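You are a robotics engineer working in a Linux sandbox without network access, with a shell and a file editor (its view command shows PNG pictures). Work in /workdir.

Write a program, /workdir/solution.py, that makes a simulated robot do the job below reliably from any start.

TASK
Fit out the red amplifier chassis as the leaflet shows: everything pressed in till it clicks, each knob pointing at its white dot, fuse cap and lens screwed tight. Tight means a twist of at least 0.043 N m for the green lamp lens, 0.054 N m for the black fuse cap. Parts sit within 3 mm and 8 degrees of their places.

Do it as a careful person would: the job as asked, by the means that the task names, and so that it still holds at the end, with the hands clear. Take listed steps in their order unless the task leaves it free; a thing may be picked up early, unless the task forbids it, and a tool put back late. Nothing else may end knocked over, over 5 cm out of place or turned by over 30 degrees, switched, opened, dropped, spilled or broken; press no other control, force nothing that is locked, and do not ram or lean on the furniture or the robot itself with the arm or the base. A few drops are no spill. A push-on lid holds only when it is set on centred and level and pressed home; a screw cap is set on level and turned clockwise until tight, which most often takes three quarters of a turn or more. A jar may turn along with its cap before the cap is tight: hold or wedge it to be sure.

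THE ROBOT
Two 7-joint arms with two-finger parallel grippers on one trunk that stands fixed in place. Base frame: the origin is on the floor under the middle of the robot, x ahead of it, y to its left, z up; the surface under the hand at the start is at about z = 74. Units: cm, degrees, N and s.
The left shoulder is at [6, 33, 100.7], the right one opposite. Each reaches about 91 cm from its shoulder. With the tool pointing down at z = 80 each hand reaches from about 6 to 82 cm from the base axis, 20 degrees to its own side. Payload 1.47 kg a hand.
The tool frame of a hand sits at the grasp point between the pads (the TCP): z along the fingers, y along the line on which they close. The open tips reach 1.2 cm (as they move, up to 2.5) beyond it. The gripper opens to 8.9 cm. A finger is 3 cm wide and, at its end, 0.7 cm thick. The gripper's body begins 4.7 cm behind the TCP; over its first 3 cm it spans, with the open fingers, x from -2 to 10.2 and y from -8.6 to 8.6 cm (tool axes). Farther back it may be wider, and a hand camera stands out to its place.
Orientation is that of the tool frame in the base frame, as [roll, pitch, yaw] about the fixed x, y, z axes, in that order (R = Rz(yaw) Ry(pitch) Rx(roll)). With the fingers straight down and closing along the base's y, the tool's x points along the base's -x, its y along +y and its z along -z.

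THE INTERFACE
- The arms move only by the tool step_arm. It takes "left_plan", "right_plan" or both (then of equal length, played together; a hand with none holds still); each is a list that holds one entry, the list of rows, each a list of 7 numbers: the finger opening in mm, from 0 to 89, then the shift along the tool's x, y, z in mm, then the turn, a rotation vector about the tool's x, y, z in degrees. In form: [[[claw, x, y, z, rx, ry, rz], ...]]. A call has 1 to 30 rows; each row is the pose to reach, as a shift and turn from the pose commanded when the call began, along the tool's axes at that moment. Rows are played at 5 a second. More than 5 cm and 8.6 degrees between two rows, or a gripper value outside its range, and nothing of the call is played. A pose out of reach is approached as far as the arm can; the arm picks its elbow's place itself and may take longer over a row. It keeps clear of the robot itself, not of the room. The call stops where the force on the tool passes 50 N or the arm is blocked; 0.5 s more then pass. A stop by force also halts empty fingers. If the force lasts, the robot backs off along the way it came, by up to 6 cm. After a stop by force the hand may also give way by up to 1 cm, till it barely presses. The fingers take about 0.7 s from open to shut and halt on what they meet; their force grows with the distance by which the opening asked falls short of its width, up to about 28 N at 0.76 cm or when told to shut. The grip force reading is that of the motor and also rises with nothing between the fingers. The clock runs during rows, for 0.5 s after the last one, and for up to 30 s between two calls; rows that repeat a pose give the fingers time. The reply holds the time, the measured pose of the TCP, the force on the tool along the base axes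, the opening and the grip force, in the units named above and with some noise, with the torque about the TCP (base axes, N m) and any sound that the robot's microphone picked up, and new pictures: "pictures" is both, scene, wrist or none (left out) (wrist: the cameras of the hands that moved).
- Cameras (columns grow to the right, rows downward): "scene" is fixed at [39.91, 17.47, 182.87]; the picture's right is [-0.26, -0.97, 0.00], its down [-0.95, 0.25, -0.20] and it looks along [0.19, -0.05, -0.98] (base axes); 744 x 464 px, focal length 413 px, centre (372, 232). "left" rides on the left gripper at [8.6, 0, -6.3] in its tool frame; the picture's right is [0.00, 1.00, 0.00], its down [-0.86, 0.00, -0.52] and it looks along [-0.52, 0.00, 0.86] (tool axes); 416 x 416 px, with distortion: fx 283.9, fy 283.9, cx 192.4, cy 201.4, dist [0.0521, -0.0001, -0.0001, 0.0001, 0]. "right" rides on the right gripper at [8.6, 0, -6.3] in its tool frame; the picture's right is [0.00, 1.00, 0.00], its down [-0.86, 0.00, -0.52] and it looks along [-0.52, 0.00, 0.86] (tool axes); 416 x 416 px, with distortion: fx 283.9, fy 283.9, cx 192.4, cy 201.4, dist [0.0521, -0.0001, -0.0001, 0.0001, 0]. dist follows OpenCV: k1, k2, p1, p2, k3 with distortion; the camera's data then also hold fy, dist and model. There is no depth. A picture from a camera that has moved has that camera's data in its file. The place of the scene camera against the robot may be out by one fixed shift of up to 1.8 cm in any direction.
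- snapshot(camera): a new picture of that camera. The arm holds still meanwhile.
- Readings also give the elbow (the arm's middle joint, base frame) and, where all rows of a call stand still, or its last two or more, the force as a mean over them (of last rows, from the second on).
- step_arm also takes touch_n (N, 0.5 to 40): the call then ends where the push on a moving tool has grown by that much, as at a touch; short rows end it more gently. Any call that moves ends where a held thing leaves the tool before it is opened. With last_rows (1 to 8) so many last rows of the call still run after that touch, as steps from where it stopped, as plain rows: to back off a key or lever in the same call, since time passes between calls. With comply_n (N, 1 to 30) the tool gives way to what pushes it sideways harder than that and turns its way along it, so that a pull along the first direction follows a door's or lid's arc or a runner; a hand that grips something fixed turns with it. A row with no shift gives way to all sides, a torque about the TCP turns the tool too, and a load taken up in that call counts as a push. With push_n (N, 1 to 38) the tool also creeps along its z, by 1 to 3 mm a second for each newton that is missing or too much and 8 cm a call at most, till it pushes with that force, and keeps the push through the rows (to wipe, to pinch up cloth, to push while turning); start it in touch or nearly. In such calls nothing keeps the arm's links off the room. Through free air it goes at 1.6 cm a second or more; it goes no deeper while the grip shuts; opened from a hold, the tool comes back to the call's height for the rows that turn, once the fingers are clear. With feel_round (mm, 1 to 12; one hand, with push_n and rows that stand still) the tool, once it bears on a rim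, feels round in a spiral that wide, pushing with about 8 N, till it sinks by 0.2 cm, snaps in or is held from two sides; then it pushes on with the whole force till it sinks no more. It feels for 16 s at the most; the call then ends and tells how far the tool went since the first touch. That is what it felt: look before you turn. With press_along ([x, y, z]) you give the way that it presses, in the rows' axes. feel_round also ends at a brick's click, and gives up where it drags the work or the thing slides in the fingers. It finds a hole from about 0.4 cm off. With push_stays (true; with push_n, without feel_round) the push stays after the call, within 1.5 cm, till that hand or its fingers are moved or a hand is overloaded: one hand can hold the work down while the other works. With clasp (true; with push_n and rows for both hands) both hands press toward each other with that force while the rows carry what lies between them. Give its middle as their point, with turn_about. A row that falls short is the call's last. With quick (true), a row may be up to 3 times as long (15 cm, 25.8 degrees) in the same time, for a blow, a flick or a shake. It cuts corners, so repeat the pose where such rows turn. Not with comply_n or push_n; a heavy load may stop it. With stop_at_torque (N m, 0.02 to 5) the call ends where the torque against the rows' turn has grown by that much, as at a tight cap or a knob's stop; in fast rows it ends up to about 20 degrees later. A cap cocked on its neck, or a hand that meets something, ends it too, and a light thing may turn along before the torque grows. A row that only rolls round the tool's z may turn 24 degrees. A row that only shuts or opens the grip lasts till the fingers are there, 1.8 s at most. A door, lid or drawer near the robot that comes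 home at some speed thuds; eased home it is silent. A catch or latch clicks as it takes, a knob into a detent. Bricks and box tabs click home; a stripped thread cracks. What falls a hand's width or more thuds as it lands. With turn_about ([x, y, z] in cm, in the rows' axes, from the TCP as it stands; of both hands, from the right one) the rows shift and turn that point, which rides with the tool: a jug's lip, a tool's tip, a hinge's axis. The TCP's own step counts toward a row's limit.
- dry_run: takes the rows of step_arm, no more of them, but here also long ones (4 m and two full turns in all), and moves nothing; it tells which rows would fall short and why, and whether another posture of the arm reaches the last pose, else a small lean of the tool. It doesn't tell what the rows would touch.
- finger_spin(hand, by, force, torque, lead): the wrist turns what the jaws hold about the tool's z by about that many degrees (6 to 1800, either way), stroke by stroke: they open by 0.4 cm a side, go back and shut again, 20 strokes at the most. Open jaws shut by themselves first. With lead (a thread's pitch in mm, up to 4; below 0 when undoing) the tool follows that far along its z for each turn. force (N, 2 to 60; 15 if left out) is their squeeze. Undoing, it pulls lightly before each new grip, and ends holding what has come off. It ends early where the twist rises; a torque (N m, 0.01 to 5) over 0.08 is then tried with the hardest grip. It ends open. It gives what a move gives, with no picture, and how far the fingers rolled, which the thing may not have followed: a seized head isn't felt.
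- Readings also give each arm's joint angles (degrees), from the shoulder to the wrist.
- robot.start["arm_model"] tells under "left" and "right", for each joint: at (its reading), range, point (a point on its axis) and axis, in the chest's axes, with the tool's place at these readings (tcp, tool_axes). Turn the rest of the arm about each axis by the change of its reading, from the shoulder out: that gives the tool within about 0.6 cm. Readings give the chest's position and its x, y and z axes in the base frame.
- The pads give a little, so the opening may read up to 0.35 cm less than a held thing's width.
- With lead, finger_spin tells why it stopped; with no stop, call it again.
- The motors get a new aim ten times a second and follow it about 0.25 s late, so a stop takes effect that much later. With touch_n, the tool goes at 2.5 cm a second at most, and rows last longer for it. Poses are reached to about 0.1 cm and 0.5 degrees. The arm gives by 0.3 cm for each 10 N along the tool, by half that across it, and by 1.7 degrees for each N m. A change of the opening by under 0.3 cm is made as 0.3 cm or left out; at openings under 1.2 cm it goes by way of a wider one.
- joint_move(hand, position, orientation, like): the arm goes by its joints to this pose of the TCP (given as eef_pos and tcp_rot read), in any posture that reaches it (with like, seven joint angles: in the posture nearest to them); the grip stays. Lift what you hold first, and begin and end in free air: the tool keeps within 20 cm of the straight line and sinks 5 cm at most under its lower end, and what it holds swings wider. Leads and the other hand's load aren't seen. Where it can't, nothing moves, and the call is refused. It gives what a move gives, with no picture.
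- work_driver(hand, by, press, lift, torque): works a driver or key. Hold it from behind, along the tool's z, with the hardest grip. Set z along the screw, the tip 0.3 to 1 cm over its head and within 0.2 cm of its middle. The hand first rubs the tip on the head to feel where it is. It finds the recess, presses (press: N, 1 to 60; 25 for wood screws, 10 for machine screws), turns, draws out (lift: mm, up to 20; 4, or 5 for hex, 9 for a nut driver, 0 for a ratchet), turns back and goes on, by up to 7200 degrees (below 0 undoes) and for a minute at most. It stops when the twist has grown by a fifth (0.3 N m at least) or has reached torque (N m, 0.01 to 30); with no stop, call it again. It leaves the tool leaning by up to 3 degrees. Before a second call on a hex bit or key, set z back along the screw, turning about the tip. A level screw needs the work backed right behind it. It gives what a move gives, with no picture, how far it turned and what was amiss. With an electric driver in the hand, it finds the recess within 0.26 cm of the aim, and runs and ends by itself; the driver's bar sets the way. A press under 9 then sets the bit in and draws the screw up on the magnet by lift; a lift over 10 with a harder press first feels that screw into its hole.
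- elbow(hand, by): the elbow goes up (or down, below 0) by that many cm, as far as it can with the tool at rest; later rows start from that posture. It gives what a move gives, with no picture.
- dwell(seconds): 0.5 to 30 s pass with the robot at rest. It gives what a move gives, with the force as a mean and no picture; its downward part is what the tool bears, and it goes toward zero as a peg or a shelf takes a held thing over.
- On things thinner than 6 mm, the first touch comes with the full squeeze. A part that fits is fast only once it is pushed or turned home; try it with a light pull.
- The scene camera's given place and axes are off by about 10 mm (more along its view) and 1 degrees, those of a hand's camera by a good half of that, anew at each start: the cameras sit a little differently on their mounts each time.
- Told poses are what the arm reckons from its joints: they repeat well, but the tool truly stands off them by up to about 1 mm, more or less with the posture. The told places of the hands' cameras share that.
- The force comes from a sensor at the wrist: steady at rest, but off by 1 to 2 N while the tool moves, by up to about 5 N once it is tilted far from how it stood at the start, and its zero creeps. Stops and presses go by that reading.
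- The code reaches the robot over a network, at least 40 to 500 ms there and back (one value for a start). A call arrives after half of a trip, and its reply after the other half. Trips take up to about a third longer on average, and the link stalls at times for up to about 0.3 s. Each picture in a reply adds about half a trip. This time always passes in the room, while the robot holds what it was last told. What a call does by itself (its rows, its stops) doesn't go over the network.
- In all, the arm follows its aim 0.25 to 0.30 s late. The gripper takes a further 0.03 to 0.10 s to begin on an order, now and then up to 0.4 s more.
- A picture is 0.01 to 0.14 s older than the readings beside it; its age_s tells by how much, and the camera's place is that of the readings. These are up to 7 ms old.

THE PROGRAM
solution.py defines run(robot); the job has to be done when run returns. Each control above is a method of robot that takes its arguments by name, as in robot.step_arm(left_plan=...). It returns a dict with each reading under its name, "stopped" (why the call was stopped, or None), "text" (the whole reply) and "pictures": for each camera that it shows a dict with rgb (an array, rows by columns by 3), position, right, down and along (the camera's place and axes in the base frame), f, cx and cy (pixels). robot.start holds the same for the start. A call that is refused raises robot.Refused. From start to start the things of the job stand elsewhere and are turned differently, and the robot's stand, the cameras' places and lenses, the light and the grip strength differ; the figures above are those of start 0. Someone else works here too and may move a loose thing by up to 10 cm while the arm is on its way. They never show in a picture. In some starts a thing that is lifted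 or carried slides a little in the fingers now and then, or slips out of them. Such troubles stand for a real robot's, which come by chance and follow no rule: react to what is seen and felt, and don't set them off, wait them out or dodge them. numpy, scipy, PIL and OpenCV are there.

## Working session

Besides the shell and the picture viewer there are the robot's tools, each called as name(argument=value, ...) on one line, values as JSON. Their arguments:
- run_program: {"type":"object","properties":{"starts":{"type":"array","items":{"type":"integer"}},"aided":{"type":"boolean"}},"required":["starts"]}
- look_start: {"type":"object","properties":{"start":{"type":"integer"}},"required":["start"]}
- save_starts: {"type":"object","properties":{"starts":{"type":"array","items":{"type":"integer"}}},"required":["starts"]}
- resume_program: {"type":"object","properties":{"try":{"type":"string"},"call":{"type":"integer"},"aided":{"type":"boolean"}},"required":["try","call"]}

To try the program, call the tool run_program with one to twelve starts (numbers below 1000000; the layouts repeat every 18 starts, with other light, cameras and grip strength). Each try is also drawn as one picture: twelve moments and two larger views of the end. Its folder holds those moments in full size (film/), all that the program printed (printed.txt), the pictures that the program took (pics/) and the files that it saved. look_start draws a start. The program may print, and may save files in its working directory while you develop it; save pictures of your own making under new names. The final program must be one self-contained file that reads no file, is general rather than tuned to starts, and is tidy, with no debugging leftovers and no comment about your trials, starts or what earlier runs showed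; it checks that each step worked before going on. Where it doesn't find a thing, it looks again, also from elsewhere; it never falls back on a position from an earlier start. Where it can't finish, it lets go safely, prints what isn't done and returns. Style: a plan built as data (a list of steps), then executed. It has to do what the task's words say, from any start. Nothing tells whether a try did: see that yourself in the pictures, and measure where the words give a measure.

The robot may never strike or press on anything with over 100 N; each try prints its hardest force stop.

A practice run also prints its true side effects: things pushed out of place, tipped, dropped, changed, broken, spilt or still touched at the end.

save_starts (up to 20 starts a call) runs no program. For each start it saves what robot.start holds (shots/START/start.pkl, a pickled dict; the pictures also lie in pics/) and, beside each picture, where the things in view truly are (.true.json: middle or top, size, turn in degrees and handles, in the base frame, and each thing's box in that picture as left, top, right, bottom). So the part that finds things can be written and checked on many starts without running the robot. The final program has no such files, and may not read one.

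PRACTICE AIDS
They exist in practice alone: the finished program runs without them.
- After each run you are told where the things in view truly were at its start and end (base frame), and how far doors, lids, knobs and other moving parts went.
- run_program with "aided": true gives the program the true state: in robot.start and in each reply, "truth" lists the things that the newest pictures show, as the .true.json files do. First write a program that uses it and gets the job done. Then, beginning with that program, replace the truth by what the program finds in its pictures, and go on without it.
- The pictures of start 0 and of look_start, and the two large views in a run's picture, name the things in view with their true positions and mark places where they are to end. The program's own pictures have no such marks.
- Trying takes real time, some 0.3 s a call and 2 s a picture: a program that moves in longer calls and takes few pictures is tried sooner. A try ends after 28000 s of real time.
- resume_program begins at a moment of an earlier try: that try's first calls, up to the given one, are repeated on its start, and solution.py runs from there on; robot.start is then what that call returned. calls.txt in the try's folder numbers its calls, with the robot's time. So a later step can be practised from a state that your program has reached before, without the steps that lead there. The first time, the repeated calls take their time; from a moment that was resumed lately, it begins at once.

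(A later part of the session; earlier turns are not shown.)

```bash
cd /workdir; wc -l src/*.py; cat mk.sh; cat src/a_head.py src/b_robot.py src/c_things.py
```

```text
    87 src/a_head.py
   197 src/b_robot.py
   150 src/c_things.py
   186 src/d_hand.py
    11 src/e1.py
    19 src/e2.py
    22 src/e3.py
    16 src/e4.py
    17 src/e5.py
    73 src/e6.py
    12 src/e7.py
    20 src/e8.py
    29 src/e9.py
   194 src/e_plan.py
   183 src/f_view.py
   274 src/g_parts.py
   153 src/h_eyes.py
   198 src/i_job.py
    41 src/x_exp.py
   131 src/x_hand.py
    47 src/x_kin.py
    69 src/x_lib.py
    29 src/x_log.py
  2158 total
cd /workdir; F="src/a_head.py src/b_robot.py src/c_things.py src/d_hand.py src/f_view.py src/g_parts.py src/h_eyes.py src/e_plan.py src/i_job.py"
if [ "$1" = final ]; then cat $F | grep -v '#L$' > solution.py; else cat $F src/x_log.py $(for f in "$@"; do echo src/$f.py; done) > solution.py; fi; python3 -m py_compile solution.py && rm -rf __pycache__
"""Fits out the amplifier chassis as its leaflet shows. Lengths are in cm, angles in degrees."""
from dataclasses import dataclass, field

import cv2
import numpy as np
from scipy import ndimage
from scipy.optimize import least_squares
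from scipy.spatial.transform import Rotation

HANDS = ("left", "right")
X, Y, Z = np.eye(3)


class Trouble(Exception):
    """A step did not go as planned."""


# ---------------------------------------------------------------- geometry

def unit(v):
    v = np.asarray(v, float)
    return v / np.linalg.norm(v, axis=-1, keepdims=True)


def turn(axis, degrees):
    return Rotation.from_rotvec(np.asarray(axis, float) * degrees, degrees=True).as_matrix()


def rotvec(R):
    return Rotation.from_matrix(R).as_rotvec(degrees=True)


def pose(p=(0, 0, 0), R=None):
    T = np.eye(4)
    T[:3, 3] = p
    if R is not None:
        T[:3, :3] = R
    return T


def inverse(T):
    return pose(-T[:3, :3].T @ T[:3, 3], T[:3, :3].T)


def apply(T, points):
    return np.asarray(points, float) @ T[:3, :3].T + T[:3, 3]


def shifted(T, d):
    return pose(T[:3, 3] + d, T[:3, :3])


def between(A, B, t):
    """The pose at the fraction t of the straight way from A to B."""
    w = rotvec(A[:3, :3].T @ B[:3, :3])
    return pose(A[:3, 3] + t * (B[:3, 3] - A[:3, 3]), A[:3, :3] @ turn(w, t))


def apart(A, B):
    """Distance and angle between two poses."""
    return np.linalg.norm(A[:3, 3] - B[:3, 3]), np.linalg.norm(rotvec(A[:3, :3].T @ B[:3, :3]))


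def along(p, axis):
    """A pose at p with its z along the axis and its y level."""
    z = unit(axis)
    y = Y if abs(z[2]) > 0.9 else unit(np.cross(Z, z))
    x = unit(np.cross(y, z))
    return pose(p, np.c_[x, np.cross(z, x), z])


def heading(v):
    return np.degrees(np.arctan2(v[1], v[0]))


def level(degrees):
    return np.array([np.cos(np.radians(degrees)), np.sin(np.radians(degrees)), 0.0])


def wrap(degrees):
    return (degrees + 180.0) % 360.0 - 180.0


def pointing(yaw, lean=0.0, roll=0.0):
    """Tool axes: fingers down, leant toward the heading yaw, camera ahead of them at roll 0."""
    return turn(Z, yaw) @ turn(Y, -lean) @ np.diag([1.0, -1.0, -1.0]) @ turn(Z, roll)


# ---------------------------------------------------------------- the robot's body

# Spheres round the left arm with all joints at zero: link, offset from the shoulder, radius.
ARM_SPHERES = np.array([
    (1, 0, -7.5, 1, 6.3), (1, 0, -7.5, 10, 6.2), (1, 0, -1, 11, 5.8), (1, 0, 0, 17, 5.2),
    (2, 0.5, 0, 23, 5.3), (2, 5.3, -2.5, 29.3, 5.8), (3, 5.3, 6, 29.3, 5.8), (3, 1.4, 6, 33.7, 5.4),
    (3, -2.5, 6, 38, 5.7), (3, -2.5, 0, 38.5, 5.4), (3, -2.5, 0, 44, 4.8),
    (4, -2.5, 0.5, 49, 4.7), (4, -2.5, 4, 53, 3.4), (4, -2.5, 6.5, 56.5, 3.1), (4, -2.5, 6.8, 60, 3.5),
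    (4, -2.5, 5.5, 63.5, 4.5), (5, -2.5, -1.5, 63.5, 5.0), (5, -6.5, 0, 64.8, 4.9),
    (5, -9.8, 0, 64.3, 5.0), (5, -10.1, 0, 68.5, 4.4)])
CAMERA_IN_TOOL = pose((8.6, 0, -6.3), np.c_[Y, unit((-0.8562, 0, -0.5166)), unit((-0.5166, 0, 0.8562))])
PAD_LENGTH = 3.8
BODY = 40               # the hand's spheres from this one on lie behind the pads


def tip_reach(gap):
    """How far the finger tips stand beyond the TCP at this opening."""
    return np.sqrt(5.5 ** 2 - (gap / 2 - 0.9) ** 2) - 3.0


def hand_spheres(gap):
    """Spheres (x, y, z, radius) that fill the gripper and its camera, in tool axes."""
    tip, half = tip_reach(gap), gap / 2
    swing = np.arcsin((half - 0.9) / 5.5) + 0.3
    out = [(x * (1.55 - r), s * (half + r), tip - back, r) for s in (-1, 1) for x in (-1, -0.33, 0.33, 1)
           for back, r in ((0.35, 0.35), (0.95, 0.4), (1.7, 0.5), (2.5, 0.52), (3.3, 0.55))]
    for s in (-1, 1):
        out += [(x, s * (half + 1.1), tip - 4.5, 0.8) for x in (-0.8, 0.8)]
        out += [(x, s * (half / 2 + 1.5), tip / 2 - 6.0, 0.8) for x in (-0.8, 0.8)]
        out += [(0, s * (half + 2.5), tip - 6.0, 1.0),
                (0, s * (3.5 + 5.3 * np.sin(swing)), -9.06 + 5.3 * np.cos(swing), 0.9)]
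    out += [(x, y, -5.6, 1.0) for x in (-1.1, 1.1) for y in np.linspace(-4, 4, 6)]
    for z, r in ((-7.3, 2.5), (-10, 3.0), (-12.7, 3.5)):
        out += [(0, y * (5.2 - r), z, r) for y in (-1, 0, 1)]
    out += [(0, 0, -16.5, 4.2), (0, 4.6, -16.3, 1.5), (0, -4.6, -16.3, 1.5),
            (9.3, 0, -7.4, 2.2), (7, 0, -9.2, 0.9), (5, 0, -10.6, 0.9)]
    out += [(-5.1, y, z, 1.6) for y in (-0.9, 0.9) for z in (-8.3, -10.3)]
    return np.array(out)


class Arm:
    """Kinematics of one arm; every method takes a batch of postures."""

    def __init__(self, start, side):
        model = start["arm_model"][side]
        points, axes = np.array(model["point"], float), unit(model["axis"])
        tool = pose(model["tcp"], np.array(model["tool_axes"], float).T)
        for j, angle in enumerate(model["at"]):
            R = turn(axes[j], -angle)
            back = pose(points[j] - R @ points[j], R)
            points[j + 1:], axes[j + 1:] = apply(back, points[j + 1:]), axes[j + 1:] @ R.T
            tool = back @ tool
        chest = np.array(start["chest position"], float)
        self.points, self.axes = points + chest, np.round(axes)
        self.tool = pose(tool[:3, 3] + chest, np.round(tool[:3, :3]))
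        self.shoulder = self.points[0]
        self.mirror = 1 if side == "left" else -1
        self.low, self.high = (np.array(model["range"], float) + [6, -6]).T
        self.low[3] = 24.0
        self.link = ARM_SPHERES[:, 0].astype(int)
        self.centres = ARM_SPHERES[:, 1:4] * [1, self.mirror, 1] + self.shoulder
        self.cross = np.array([np.cross(np.eye(3), a) for a in self.axes])

    def frames(self, q):
        q = np.radians(np.atleast_2d(q))[..., None, None]
        step = np.tile(np.eye(4), (len(q), 7, 1, 1))
        step[..., :3, :3] += np.sin(q) * self.cross + (1 - np.cos(q)) * (self.cross @ self.cross)
        step[..., :3, 3] = self.points - (step[..., :3, :3] @ self.points[..., None])[..., 0]
        for j in range(1, 7):
            step[:, j] = step[:, j - 1] @ step[:, j]
        return step

    def forward(self, q):
        return self.frames(q)[:, 6] @ self.tool

    def spheres(self, q):
        """Centres of the arm's spheres, and the tool's poses."""
        F = self.frames(q)
        L = F[:, self.link]
        return (L[..., :3, :3] @ self.centres[..., None])[..., 0] + L[..., :3, 3], F[:, 6] @ self.tool

    def jacobian(self, F):
        axes = (F[..., :3, :3] @ self.axes[..., None])[..., 0]
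        points = (F[..., :3, :3] @ self.points[..., None])[..., 0] + F[..., :3, 3]
        tip = (F[:, 6] @ self.tool)[:, None, :3, 3]
        return np.concatenate([np.cross(axes, tip - points), 20 * axes], 2)

    def agility(self, q):
        """How far the postures are from a singular one."""
        return np.linalg.svd(self.jacobian(self.frames(q)), compute_uv=False)[:, -1]

    def solve(self, q, target, rounds=40):
        """Postures near q that put the tool at the target(s), and whether each got there."""
        q = np.array(np.atleast_2d(q), float)
        target = np.broadcast_to(target, (len(q), 4, 4))
        miss = np.full(len(q), np.inf)
        live = np.arange(len(q))
        for _ in range(rounds):
            F = self.frames(q[live])
            T, goal = F[:, 6] @ self.tool, target[live]
            spin = Rotation.from_matrix(goal[:, :3, :3] @ T[:, :3, :3].transpose(0, 2, 1)).as_rotvec()
            error = np.c_[goal[:, :3, 3] - T[:, :3, 3], 20 * spin]
            miss[live] = np.linalg.norm(error, axis=1)
            going = miss[live] > 0.01
            if not going.any():
                break
            live, J, error = live[going], self.jacobian(F[going]), error[going]
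            error *= np.minimum(1, 12 / miss[live])[:, None]
            change = J @ np.linalg.solve(J.transpose(0, 2, 1) @ J + 0.4 * np.eye(6), error[..., None])
            q[live] = np.clip(q[live] + np.degrees(change[..., 0]), self.low, self.high)
        return q, miss < 0.05

    def follow(self, q, poses):
        """The postures that rows through these poses lead to, and whether all were reached."""
        q = np.atleast_2d(q)
        way, fine = [], np.ones(len(q), bool)
        for T in poses:
            nxt, reached = self.solve(q, T, 12)
            fine &= reached & (np.abs(nxt - q).max(1) < 25)
            q = nxt
            way.append(q)
        return np.stack(way, 1), fine

    def seeds(self, target):
        """Elbow-up postures to start from, with the wrist bent either way."""
        wrist = target[:3, 3] - 24.7 * target[:3, 2] - self.shoulder
        base = -self.mirror * heading(wrist)
        reach = np.clip(np.linalg.norm(wrist), 25, 64)
        lift, bend = np.interp(reach, [25, 45, 64], [-40, 5, 60]), np.interp(reach, [25, 45, 64], [140, 110, 40])
        return np.array([(base + a, lift, -1.3 * a, bend, j5, j6, j7)
                         for a in (-50, -25, 0, 25, 50) for j5, j6 in ((0, 50), (0, -40), (-110, 40), (110, 40))
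                         for j7 in (-90, 90)])

    def within_reach(self, targets):
        """A quick test that leaves out poses which no posture can reach."""
        z = targets[:, :3, 2]
        d = targets[:, :3, 3] - 24.67 * z - self.shoulder
        axial = (d * z).sum(1)
        radial = np.sqrt(np.maximum((d * d).sum(1) - axial ** 2, 0))
        return np.hypot(radial - 7.6, axial) < 64.6


# ---------------------------------------------------------------- obstacles

class Solids:
    """Boxes (pose, half sizes) and cylinders (pose of the middle, radius, half length)."""

    def __init__(self, boxes=(), cylinders=()):
        self.boxes, self.cylinders = list(boxes), list(cylinders)

    def __add__(self, other):
        return Solids(self.boxes + other.boxes, self.cylinders + other.cylinders)

    def clearance(self, centres, radii):
        """The least gap between the solids and each of a batch of sphere sets."""
        least = np.full(len(centres), 4.0)
        centres = centres.astype(np.float32)
        middle = centres.mean(1)
        span = np.linalg.norm(centres - middle[:, None], axis=2).max(1) + radii.max()
        for T, *size in self.boxes + self.cylinders:
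            near = np.flatnonzero(self.distance(middle, T, size) - span < least)
            if len(near):
                gaps = (self.distance(centres[near], T, size) - radii).min(1)
                least[near] = np.minimum(least[near], gaps)
        return least

    @staticmethod
    def distance(points, T, size):
        local = (points - T[:3, 3].astype(np.float32)) @ T[:3, :3].astype(np.float32)
        x, y, z = np.abs(local[..., 0]), np.abs(local[..., 1]), np.abs(local[..., 2])
        if len(size) == 1:
            out = [x - float(size[0][0]), y - float(size[0][1]), z - float(size[0][2])]
        else:
            out = [np.hypot(x, y) - float(size[0]), z - float(size[1])]
        outside = np.sqrt(sum(np.maximum(o, 0) ** 2 for o in out))
        return outside + np.minimum(np.maximum.reduce(out), 0)


def box(low, high, frame=np.eye(4)):
    low, high = np.array(low, float), np.array(high, float)
    return frame @ pose((low + high) / 2), (high - low) / 2


def cylinder(frame, radius, bottom, top):
    return frame @ pose((0, 0, (bottom + top) / 2)), radius, (top - bottom) / 2


def carried(poses, spheres):
    """Centres of spheres given in tool axes, for a batch of tool poses."""
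    return spheres[:, :3] @ poses[:, :3, :3].transpose(0, 2, 1) + poses[:, None, :3, 3]



def sphere_gaps(a, a_radii, b, b_radii):
    """The least gap between two batches of sphere sets."""
    return (np.linalg.norm(a[:, :, None] - b[:, None], axis=3) - a_radii[:, None] - b_radii).min((1, 2))


# ---------------------------------------------------------------- the things of the job

@dataclass(frozen=True, eq=False)
class Kind:
    """A kind of part. Its frame lies at the middle of its foot, with z up its axis."""
    name: str
    count: int
    outline: tuple          # (height, radius) from the foot to the top
    width: float            # where the pads take it
    lows: tuple             # heights for the pads' lowest corner when it stands
    middles: tuple = ()     # heights for the middle of the pads when it lies
    rest: tuple = ()        # lying: height of the foot's middle, and slope of the axis
    holes: tuple = ()       # its holes in the rack, along the bench's y
    pins: float = 0.0       # how far its foot goes into such a hole

    @property
    def length(self):
        return self.outline[-1][0]

    @property
    def spheres(self):
        """Spheres (x, y, z, radius) that fill it."""
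        heights, radii = np.array(self.outline).T
        z = np.linspace(0.4, self.length - 0.4, int(self.length) + 1)
        r = np.minimum(np.interp(z, heights, radii), np.minimum(z, self.length - z))
        body = np.c_[0 * z, 0 * z, z, r]
        return np.r_[body, [(0, 1.4, 1.5, 0.45), (0, -0.7, 1.4, 0.6)]] if self is KNOB else body


CAPACITOR = Kind("filter capacitor", 1, ((0, 0.95), (1.1, 0.95), (1.1, 1.55), (1.8, 1.55), (1.8, 1.75), (7.3, 1.75)),
                 3.5, (3.4, 4.4), (4.2, 5.2), (1.75, 0), (5.25,), 1.1)
RECTIFIER = Kind("rectifier valve", 1, ((0, 0.95), (1.1, 0.95), (1.1, 1.65), (3.3, 1.65), (3.3, 1.5), (6.3, 1.95),
                                        (9.2, 1.45), (10.0, 1.0), (10.4, 0)),
                 3.9, (4.6,), (6.3,), (1.57, 2.8), (11.8,), 1.1)
OUTPUT = Kind("output valve", 2, ((0, 0.95), (1.1, 0.95), (1.1, 1.6), (3.2, 1.6), (3.2, 1.47), (7.6, 1.47),
                                  (8.3, 1.0), (8.6, 0)),
              2.95, (3.8, 4.8), (5.2, 6.0), (1.64, -1.6), (18.4, 25.0), 1.1)
PREAMP = Kind("preamp valve", 3, ((0, 0.6), (0.75, 0.6), (0.75, 1.03), (4.7, 1.03), (5.7, 0)),
              2.0, (1.9, 2.8), (3.0, 3.7), (1.0, 0), (31.1, 36.3, 41.5), 0.75)
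CAN = Kind("shielding can", 3, ((0, 1.35), (6.2, 1.35)), 2.7, (2.4, 3.6), (3.4, 4.4), (1.35, 0))
FUSE = Kind("fuse", 1, ((0, 0.32), (3.2, 0.32)), 0.63, (2.0,), (2.4,), (0.32, 0), (0.0,), 1.6)
LENS = Kind("lamp lens", 1, ((0, 0.97), (0.8, 0.97), (0.8, 0.8), (1.15, 0.8), (1.6, 0.4)), 1.9, (0.2,))
CAP = Kind("fuse cap", 1, ((0, 0.95), (2.4, 0.95)), 1.9, (0.9,), (1.5,), (0.95, 0))
KNOB = Kind("knob", 5, ((0, 0.95), (0.9, 0.7), (2.0, 0.6)), 1.2, (1.2,))
KINDS = (CAPACITOR, RECTIFIER, OUTPUT, PREAMP, CAN, FUSE, LENS, CAP, KNOB)


@dataclass(eq=False)
class Part:
    kind: Kind
    frame: np.ndarray
    fitted: bool = False

    @property
    def stands(self):
        return self.frame[2, 2] > 0.8

    @property
    def middle(self):
        return apply(self.frame, (0, 0, self.kind.length / 2))

    def solids(self):
        if self.kind is KNOB:
            return Solids([box((-0.6, -1.27, 0.8), (0.6, 1.8, 2), self.frame)], [cylinder(self.frame, 0.95, 0, 0.8)])
        outline = self.kind.outline
        return Solids((), [cylinder(self.frame, max(r, s), a, b)
                           for (a, r), (b, s) in zip(outline, outline[1:]) if b > a])


def lying(kind, place, yaw):
    """The frame of a part that lies on a level top with its middle over place and its top toward yaw."""
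    height, slope = kind.rest
    R = turn(Z, yaw) @ turn(Y, 90 - slope)
    return pose(np.asarray(place) - level(yaw) * kind.length / 2 + height * Z, R)


@dataclass(frozen=True)
class Step:
    """One step of the leaflet; seat is where the part's foot ends, in the chassis's frame."""
    name: str
    kind: Kind
    seat: tuple
    travel: float           # from the first touch to the seat
    torque: float = 0.0     # N m, for what is screwed


RACK_TOP = 1.6
DECK = 5.8
VALVE_ROW, CONTROL_ROW = 0.6, -6.3
PREAMPS = (-18.0, -11.8, -5.6)
SHAFTS = (-18.5, -12.9, -7.3, -1.7, 3.9)
OCTALS = ((-16.5, 6.9), (17.5, VALVE_ROW), (9.5, VALVE_ROW), (2.0, VALVE_ROW))
LAMP, FUSE_HOLDER = (11.0, CONTROL_ROW), (17.5, CONTROL_ROW)

PLAN = [
    Step("filter capacitor", CAPACITOR, (*OCTALS[0], 6.0), 1.1),
    Step("rectifier valve", RECTIFIER, (*OCTALS[1], 6.0), 1.1),
    *[Step(f"output valve {n}", OUTPUT, (*at, 6.0), 1.1) for n, at in enumerate(OCTALS[2:], 1)],
    *[Step(f"preamp valve {n}", PREAMP, (x, VALVE_ROW, 5.95), 0.75) for n, x in enumerate(PREAMPS, 1)],
    *[Step(f"shielding can {n}", CAN, (x, VALVE_ROW, 5.95), 5.7) for n, x in enumerate(PREAMPS, 1)],
    Step("fuse", FUSE, (*FUSE_HOLDER, 6.0), 1.75),
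    Step("lamp lens", LENS, (*LAMP, 6.0), 1.3, 0.043),
    Step("fuse cap", CAP, (*FUSE_HOLDER, 7.1), 2.1, 0.054),
    *[Step(f"knob {n}", KNOB, (x, CONTROL_ROW, 6.1), 1.05) for n, x in enumerate(SHAFTS, 1)],
]

# The bench top and the rack, in the bench's frame: on the top, under the fuse's hole of the rack.
BENCH = ((-11.5, -13.5, -4), (76, 56.5, 0))
RACK = ((-2.07, -1.68, 0), (2.07, 44.03, RACK_TOP))


class World:
    """What is known of the workplace."""

    def __init__(self, bench, chassis):
        self.bench, self.chassis, self.parts = bench, chassis, []

    def room(self):
        boxes = [BENCH, RACK, ((-90, 57, -74), (90, 90, 150)), ((-13, -90, -74), (90, -14.5, 70)),
                 ((36, -14, 0), (76, 57, 30))]
        return Solids([box(*b, self.bench) for b in boxes] + [box((-20, -48, 60), (17, 48, 74))])

    def bare_chassis(self):
        boxes = [((-22, -10, 0), (22, 10, DECK)), ((9, 6, DECK), (18.4, 8.6, 11)), ((9.8, 4.9, DECK), (17.6, 9.7, 10.3)),
                 ((-5.8, 6, DECK), (1.2, 8.6, 9.8)), ((-5.2, 4.9, DECK), (0.6, 9.7, 9.3))]
        posts = [(at, 1.75, 7.1) for at in OCTALS] + [((x, VALVE_ROW), 1.1, 6.7) for x in PREAMPS]
        posts += [((x, CONTROL_ROW), 0.3, 7.15) for x in SHAFTS]
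        posts += [(LAMP, 0.7, 6.55), (LAMP, 0.35, 7.3), (FUSE_HOLDER, 1.1, 7.1), (FUSE_HOLDER, 0.66, 7.75)]
        return Solids([box(*b, self.chassis) for b in boxes],
                      [cylinder(self.chassis @ pose((*at, 0)), r, DECK, top) for at, r, top in posts])

    def solids(self, without=()):
        return sum((p.solids() for p in self.parts if p not in without), self.room() + self.bare_chassis())

    def seat(self, step):
        return self.chassis @ pose(step.seat)

    def move_chassis(self, frame):
        for part in self.parts:
            if part.fitted:
                part.frame = frame @ inverse(self.chassis) @ part.frame
        self.chassis = frame

    def holes(self, kind):
        return [self.bench @ pose((0, y, RACK_TOP - kind.pins)) for y in kind.holes]

    def loose(self, kind=None):
        return [p for p in self.parts if not p.fitted and kind in (None, p.kind)]
```

```bash
cd /workdir; cat src/d_hand.py src/f_view.py
```

```text
# ---------------------------------------------------------------- moving a hand

class Hand:
    """One arm with its gripper: straight moves by rows, and swings by joints round the obstacles."""

    def __init__(self, robot, side, readings):
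        self.robot, self.side, self.readings = robot, side, readings
        self.arm = Arm(robot.start, side)
        self.opening = min(self.gap, 8.9)
        self.load = np.zeros((0, 4))
        self.other, self.clicked = None, False
        self.random = np.random.default_rng(0)

    def read(self, name):
        return np.array(self.readings[f"{self.side}_{name}"], float)

    @property
    def pose(self):
        return pose(self.read("eef_pos"), Rotation.from_euler("xyz", self.read("tcp_rot"), degrees=True).as_matrix())

    @property
    def joints(self):
        return self.read("joint angles")

    @property
    def gap(self):
        return float(self.read("finger_gap"))

    def call(self, control, **arguments):
        self.readings.update(getattr(self.robot, control)(**arguments))
        heard = self.readings["text"].partition("heard:")[2].partition("\n")[0]
        self.clicked |= "snap" in heard or "click" in heard
        if heard: log('    heard', heard[:80])  #L
        return not self.readings["stopped"]

    def play(self, shifts, turns, **options):
        """One call of rows, given in cm and degrees along the tool's axes; False where it was stopped."""
        rows = np.c_[np.full(len(shifts), 10.0 * self.opening), 10 * np.array(shifts), turns]
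        return self.call("step_arm", **{f"{self.side}_plan": [rows.tolist()]}, **options)

    def move(self, target, step=2.0, **options):
        """Goes straight to the target; False where it was stopped on the way."""
        for _ in range(6):
            change = inverse(self.pose) @ target
            shift, spin = change[:3, 3], rotvec(change[:3, :3])
            rows = int(max(np.linalg.norm(shift) / step, np.linalg.norm(spin) / 6)) + 1
            share = np.arange(1, min(rows, 30) + 1)[:, None] / rows
            if not self.play(share * shift, share * spin, **options):
                return False
            if rows <= 30:
                break
        return True

    def shift(self, by, step=2.0, **options):
        return self.move(shifted(self.pose, by), step, **options)

    def approach(self, target, step, touch):
        """Goes straight toward the target until it touches something; tells how far short it ends."""
        short = np.inf
        for _ in range(4):
            before = short
            arrived = self.move(target, step, touch_n=touch)
            short = apart(self.pose, target)[0]
            if arrived or before - short < 0.15:
                break
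        return short

    def grip(self, opening):
        """Drives the fingers toward this opening and tells where they halt."""
        self.opening = float(np.clip(opening, 0, 8.9))
        self.play(np.zeros((4, 3)), np.zeros((4, 3)))
        return self.gap

    def feel_in(self, force, radius):
        """Presses straight down, feeling round for the hole."""
        self.play(np.zeros((3, 3)), np.zeros((3, 3)), push_n=force, feel_round=10 * radius,
                  press_along=(-self.pose[2, :3]).tolist())

    def clearance(self, q, solids, gap=None, load=None):
        """The least gap between the arm, the hand or its load and anything else, for a batch of postures."""
        links, tools = self.arm.spheres(q)
        hand = hand_spheres(self.gap if gap is None else gap)
        spheres = np.r_[hand, self.load if load is None else load]
        radii = ARM_SPHERES[:, 4]
        room = np.minimum(solids.clearance(links, radii) - 1.0, solids.clearance(carried(tools, spheres), spheres[:, 3]))
        front = np.concatenate([links[:, -4:], carried(tools, hand[-24:])], 1)
        front_radii = np.r_[radii[-4:], hand[-24:, 3]]
        column = np.broadcast_to(self.arm.shoulder - np.outer((0, 9, 18), Z), (len(links), 3, 3))
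        own = sphere_gaps(front, front_radii, np.concatenate([links[:, :7], column], 1), np.r_[radii[:7], 8, 7, 7])
        far_links, far_tool = self.other.arm.spheres(self.other.joints)
        far = np.concatenate([far_links, carried(far_tool, hand[-24:])], 1)
        other = sphere_gaps(np.concatenate([links, front], 1), np.r_[radii, front_radii], far, np.r_[radii, hand[-24:, 3]])
        return np.minimum(room, np.minimum(own - 1, other - 5))

    def posture(self, poses, solids, gap=None, margin=0.0):
        """The best posture at the first pose from which rows lead through the others, or None."""
        arm, now = self.arm, self.joints
        q, reached = arm.solve(np.r_[arm.seeds(poses[0]), [now]], poses[0], 50)
        q = q[reached]
        if not len(q):
            return None
        way, fine = arm.follow(q, poses)
        flat = way.reshape(-1, 7)
        agility = arm.agility(flat).reshape(len(q), -1).min(1)
        clear = self.clearance(flat, Solids(), gap, np.zeros((0, 4)))
        clear = np.minimum(clear, solids.clearance(arm.spheres(flat)[0], ARM_SPHERES[:, 4]) - 1.5)
        clear = clear.reshape(len(q), -1).min(1)
        fine &= (agility > (2.5 if len(poses) > 1 else 1.0)) & (clear > margin)
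        cost = (4 * np.maximum(0, 1 - agility / 5) - 0.5 * np.minimum(clear, 2) + np.abs(q - now).sum(1) / 200
                + np.abs(q[:, [2, 4, 6]]).max(1) / 100 + np.abs(q[:, 2]) / 100)
        return q[np.argmin(np.where(fine, cost, np.inf))] if fine.any() else None

    def route(self, goal, solids):
        """Postures between which the joints may run evenly to the goal: two trees grown toward each other."""
        start = self.joints
        ends = self.clearance(np.array([start, goal]), solids)

        def free(a, b):
            q = np.linspace(a, b, int(np.abs(a - b).max() / 1.5) + 2)
            need = [end - 0.15 + np.abs(q - at).max(1) / 10 for end, at in zip(ends, (start, goal))]
            return (self.clearance(q, solids) >= np.minimum(np.minimum(*need), 1.8)).all()

        if free(start, goal):
            return [goal]
        trees = [[(start, None)], [(goal, None)]]
        low = np.maximum(np.minimum(start, goal) - 40, self.arm.low)
        high = np.minimum(np.maximum(start, goal) + 40, self.arm.high)
        for n in range(1500):
            aim = self.random.uniform(low, high)
            near = min(trees[n % 2], key=lambda node: np.linalg.norm(node[0] - aim))
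            new = near[0] + (aim - near[0]) * min(1, self.random.uniform(5, 25) / np.abs(aim - near[0]).max())
            if not free(near[0], new):
                continue
            trees[n % 2].append((new, near))
            meet = min(trees[1 - n % 2], key=lambda node: np.linalg.norm(node[0] - new))
            if free(new, meet[0]):
                halves = []
                for node in ((new, near), meet)[::1 - 2 * (n % 2)]:
                    halves.append([])
                    while node:
                        halves[-1].append(node[0])
                        node = node[1]
                way, out = halves[0][::-1] + halves[1], []
                while len(way) > 1:
                    way = way[next(k for k in range(len(way) - 1, 0, -1) if k == 1 or free(way[0], way[k])):]
                    out.append(way[0])
                return out
        raise Trouble("no free way for the arm")

    def swing(self, goal, solids):
        for q in self.route(goal, solids):
            self.run_joints(q)

    def run_joints(self, goal, splits=0):
        """One leg of a route, in pieces that keep the tool near a straight line."""
        start = self.joints
        tools = self.arm.forward(np.linspace(start, goal, 9))
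        track = tools[:, :3, 3]
        bow = np.linalg.norm(track - np.linspace(track[0], track[-1], 9), axis=1).max()
        sag = min(track[0, 2], track[-1, 2]) - track[:, 2].min()
        if splits > 4 or (bow < 8 and sag < 2 and np.abs(goal - start).max() < 100):
            try:
                arrived = self.call("joint_move", hand=self.side, position=track[-1].tolist(), like=goal.tolist(),
                                    orientation=Rotation.from_matrix(tools[-1, :3, :3]).as_euler("xyz", True).tolist())
            except self.robot.Refused:
                arrived = self.move(tools[-1]) if splits > 3 else None
            if arrived:
                return
            if arrived is not None:
                raise Trouble("the arm was stopped on its way")
        self.run_joints((start + goal) / 2, splits + 1)
        self.run_joints(goal, splits + 1)

    def go(self, poses, solids):
        """Swings to the first of these poses that it can take; False if there is none."""
        spheres = np.r_[hand_spheres(self.gap), self.load]
        poses = np.array(poses)
        fine = self.arm.within_reach(poses) & (solids.clearance(carried(poses, spheres), spheres[:, 3]) > 1.5)
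        for T in poses[fine]:
            q = self.posture([T], solids)
            if q is not None:
                self.swing(q, solids)
                return True
        return False


# ---------------------------------------------------------------- pictures

def blur(image, sigma):
    return cv2.GaussianBlur(image, (0, 0), sigma)


def ramp(value, zero, one):
    return np.clip((value - zero) / (one - zero), 0, 1)


def sample(image, pixels):
    """The image's values at any array of pixel positions; zero outside."""
    count = pixels.size // 2
    grid = np.resize(pixels.astype(np.float32), (count // 1024 + 1, 1024, 2))
    values = cv2.remap(image, grid, None, cv2.INTER_LINEAR) / np.float32(255 if image.dtype == np.uint8 else 1)
    return values.reshape(-1, *image.shape[2:])[:count].reshape(pixels.shape[:-1] + image.shape[2:])


def packed(image):
    """An image of values from 0 to 1, in bytes."""
    return (image * np.float32(255)).astype(np.uint8)


def ring(radius, count, z=0.0):
    angles = np.arange(count) * 2 * np.pi / count
    return np.c_[radius * np.cos(angles), radius * np.sin(angles), np.full(count, z)]


def lattice(*axes):
    return np.stack(np.meshgrid(*axes, indexing="ij"), -1).reshape(-1, len(axes)).astype(float)


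def nudged(frame, changes, pivot=(0, 0, 0)):
    """The frame after each of these level moves (x, y, turn about the upright through its point pivot)."""
    changes = np.atleast_2d(changes)
    centre = apply(frame, pivot)
    moves = np.tile(np.eye(4), (len(changes), 1, 1))
    moves[:, :3, :3] = Rotation.from_rotvec(np.outer(changes[:, 2], Z), degrees=True).as_matrix()
    moves[:, :3, 3] = centre - moves[:, :3, :3] @ centre + changes * (1, 1, 0)
    return moves @ frame


def settle(score, frame, shift, spin, rounds, pivot=(0, 0, 0)):
    """Climbs to the best frame nearby, on a grid that is halved in each round."""
    steps = np.arange(-2, 3)
    grid = lattice(steps * shift, steps * shift, steps * spin if spin else [0])
    for n in range(rounds):
        frames = nudged(frame, grid / 2 ** n, pivot)
        scores = score(frames)
        frame = frames[np.argmax(scores)]
    return frame, scores.max()


class View:
    """A picture of a hand's camera; mount is how that camera really sits against its told place."""

    def __init__(self, picture, mount):
        self.told = pose(picture["position"], np.c_[picture["right"], picture["down"], picture["along"]])
        self.camera = self.told @ mount
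        self.focal, self.bulge = picture["f"], picture["dist"][0]
        self.centre = np.array([picture["cx"], picture["cy"]])
        self.logs = np.log(np.asarray(picture["rgb"], np.float32) + 12)
        tint = self.logs - self.logs[..., 1:2]
        grey = (np.abs(tint).max(2) < 0.2) & (self.logs[..., 1] > 4.3)
        self.logs -= np.median(tint[grey], 0) if grey.sum() > 2000 else 0
        red, green, blue = np.moveaxis(blur(self.logs, 0.8), 2, 0)
        self.red = ramp(red - green, 0.45, 0.75) * ramp(green - blue, 0.55, 0.35)
        self.wood = ramp(red - blue, 0.15, 0.3) * ramp(red - green, 0.6, 0.45) * ramp(green - blue, 0.05, 0.15)
        soft = blur(self.logs[..., 1], 1.2)
        xx, xy, yy = (cv2.Sobel(soft, -1, a, 2 - a, scale=0.25) for a in (2, 1, 0))
        self.specks = np.tanh(np.maximum(-(xx + yy) / 2 - np.hypot((xx - yy) / 2, xy), 0) / 0.04)

    def project(self, points, camera=None):
        camera = (self.camera if camera is None else camera).astype(points.dtype)
        local = (points - camera[:3, 3]) @ camera[:3, :3]
        flat = local[..., :2] / np.maximum(local[..., 2:], 1e-3)
        spread = np.minimum(flat[..., :1] ** 2 + flat[..., 1:] ** 2, 4)
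        return np.clip(flat * (1 + self.bulge * spread) * self.focal + self.centre.astype(points.dtype), -3000, 3000)

    def read(self, image, frames, points):
        """The image's values at these points of each frame."""
        return sample(image, self.project(carried(frames, points)))

    def trace(self, pixels, height):
        """The points at this height that the pixels show."""
        flat = seen = (np.asarray(pixels, float) - self.centre) / self.focal
        for _ in range(3):
            flat = seen / (1 + self.bulge * (flat ** 2).sum(-1, keepdims=True))
        rays = np.c_[flat, np.ones(len(flat))] @ self.camera[:3, :3].T
        return self.camera[:3, 3] + rays * (height - self.camera[2, 3]) / np.minimum(rays[:, 2:], -0.01)


# ---------------------------------------------------------------- finding the chassis and the rack

def chassis_pattern():
    """Points of the chassis with their weights: plus where it is red, minus where it is not."""
    deck = lattice(np.linspace(-21.3, 21.3, 29), np.linspace(-9.3, 9.3, 13), [DECK])
    deck = deck[World(np.eye(4), np.eye(4)).bare_chassis().clearance(deck[:, None] + Z, np.zeros(1)) > 0.99]
    around = np.r_[lattice((-22.7, 22.7), np.linspace(-9, 9, 13), [DECK]), lattice(np.linspace(-21, 21, 29), (-10.7, 10.7), [DECK])]
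    posts = [ring(1.2, 6, 7.1) + (*at, 0) for at in OCTALS] + [ring(0.7, 6, 6.7) + (x, VALVE_ROW, 0) for x in PREAMPS]
    posts += [lattice(np.linspace(10, 17.4, 6), (6.5, 8), [11]), lattice(np.linspace(-5, 0.4, 6), (6.5, 8), [9.8])]
    groups = [(deck, 1.0), (around, -0.3), (np.concatenate(posts), -0.7)]
    return np.concatenate([np.c_[points, np.full(len(points), weight / len(points))] for points, weight in groups])


def rack_pattern():
    """Points of the rack with their weights: plus where it is wood, minus where it is not."""
    (left, start, _), (right, end, _) = RACK
    top = lattice((left + 0.4, right - 0.4), np.linspace(start + 0.4, end - 0.4, 30), [RACK_TOP])
    ends = lattice(np.linspace(-1.4, 1.4, 6), (start + 0.4, end - 0.4), [RACK_TOP])
    around = lattice((left - 0.7, right + 0.7), np.linspace(start, end, 20), [RACK_TOP])
    beyond = lattice(np.linspace(-1.4, 1.4, 6), (start - 0.7, end + 0.7), [RACK_TOP])
    holes = np.concatenate([ring(0.3, 4, RACK_TOP) + (0, y, 0) for kind in KINDS for y in kind.holes])
    groups = [(top, 0.85), (ends, 0.15), (around, -0.35), (beyond, -0.15), (holes, -0.5)]
    return np.concatenate([np.c_[points, np.full(len(points), weight / len(points))] for points, weight in groups])


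def find_pattern(view, image, pattern, height, yaws):
    """The frame on the bench where the pattern fits the image's largest patches best, and how well."""
    count, _, stats, centres = cv2.connectedComponentsWithStats((blur(image, 2) > 0.3).astype(np.uint8))
    middle = np.r_[pattern[:, :2].mean(0), 0]
    best, soft = (None, 0.0), blur(image, 2.5)
    for n in 1 + np.argsort(-stats[1:count, cv2.CC_STAT_AREA])[:2]:
        at = view.trace([centres[n]], height + pattern[0, 2])[0]
        steps = np.arange(-12, 12.1, 1.5)
        frames = nudged(pose((*(at - middle)[:2], height)), lattice(steps, steps, yaws), middle)
        scores = view.read(soft, frames, pattern) @ pattern[:, 3]
        for k in np.argsort(-scores)[:6]:
            found = settle(lambda f: view.read(image, f, pattern) @ pattern[:, 3], frames[k], 0.6, 1.5, 4, middle)
            best = max(best, found, key=lambda b: b[1])
    return best


DIAL = np.r_[[1.95 * level(90 + a) for a in np.linspace(-135, 135, 11) if a], [2.36 * Y]]
DOTS = np.concatenate([DIAL + (x, CONTROL_ROW, DECK) for x in SHAFTS])


def spot_dots(view, chassis, reach):
    """The dots of the dials that the view shows, and their pixels, with the chassis up to reach from this frame."""
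    steps, soft = np.arange(-reach, reach + 0.01, 0.15), blur(view.specks, 1.3)
    frames = nudged(chassis, lattice(steps, steps, np.linspace(-1, 1, 5) * reach), DOTS.mean(0))
    frames = np.concatenate([pose(lift * reach * Z) @ frames for lift in (-0.35, 0, 0.35)])
    best = frames[np.argmax(view.read(soft, frames, DOTS).sum(1))]
    expected = []
    for dial in np.split(DOTS, len(SHAFTS)):
        frame = settle(lambda f: view.read(view.specks, f, dial).sum(1), best, 0.1, 0, 3)[0]
        expected.append(view.project(apply(frame, dial)))
    expected = pixels = np.concatenate(expected)
    window = lattice(np.arange(-2, 2.1, 0.5), np.arange(-2, 2.1, 0.5))
    for _ in range(3):
        weights = sample(view.specks, pixels[:, None] + window) ** 2 + 1e-9
        pixels = pixels + weights @ window / weights.sum(1, keepdims=True)
    seen = (sample(view.specks, pixels) > 0.25) & (np.linalg.norm(pixels - expected, axis=1) < 1.5)
    seen &= np.repeat(seen.reshape(len(SHAFTS), -1).sum(1) >= 6, len(DIAL))
    return DOTS[seen], pixels[seen]


def fit_dots(views, chassis, mount, reach, calibrate=False):
    """The chassis's frame, and on request the camera's mount, that explain the dots best; None if too few show."""
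    sights = [(view, *spot_dots(view, chassis, reach)) for view in views]
    sights = [sight for sight in sights if len(sight[1]) >= 16]
    if len(sights) < (5 if calibrate else 1):
        return None
    free = 1.0 if calibrate else 1e-4
    spread = np.r_[50, 50, 50, 0.1 * free, np.full(6, free), np.full(3 * len(sights), 0.03)]

    def unpack(v):
        return shifted(nudged(chassis, v[:3])[0], v[3] * Z), mount @ pose(v[4:7], turn(v[7:10], 1))

    def misses(v):
        frame, seat = unpack(v)
        out = [(view.project(apply(frame, dots), shifted(view.told @ seat, slack)) - pixels).ravel()
               for (view, dots, pixels), slack in zip(sights, v[10:].reshape(-1, 3))]
        return np.concatenate(out)

    def costs(v):
        miss = misses(v * spread)
        return np.r_[np.sign(miss) * np.sqrt(np.log1p(miss ** 2)), v]

    v = least_squares(costs, np.zeros(len(spread))).x * spread
    return unpack(v) if np.median(np.abs(misses(v))) < 0.3 + reach / 2 else None
```

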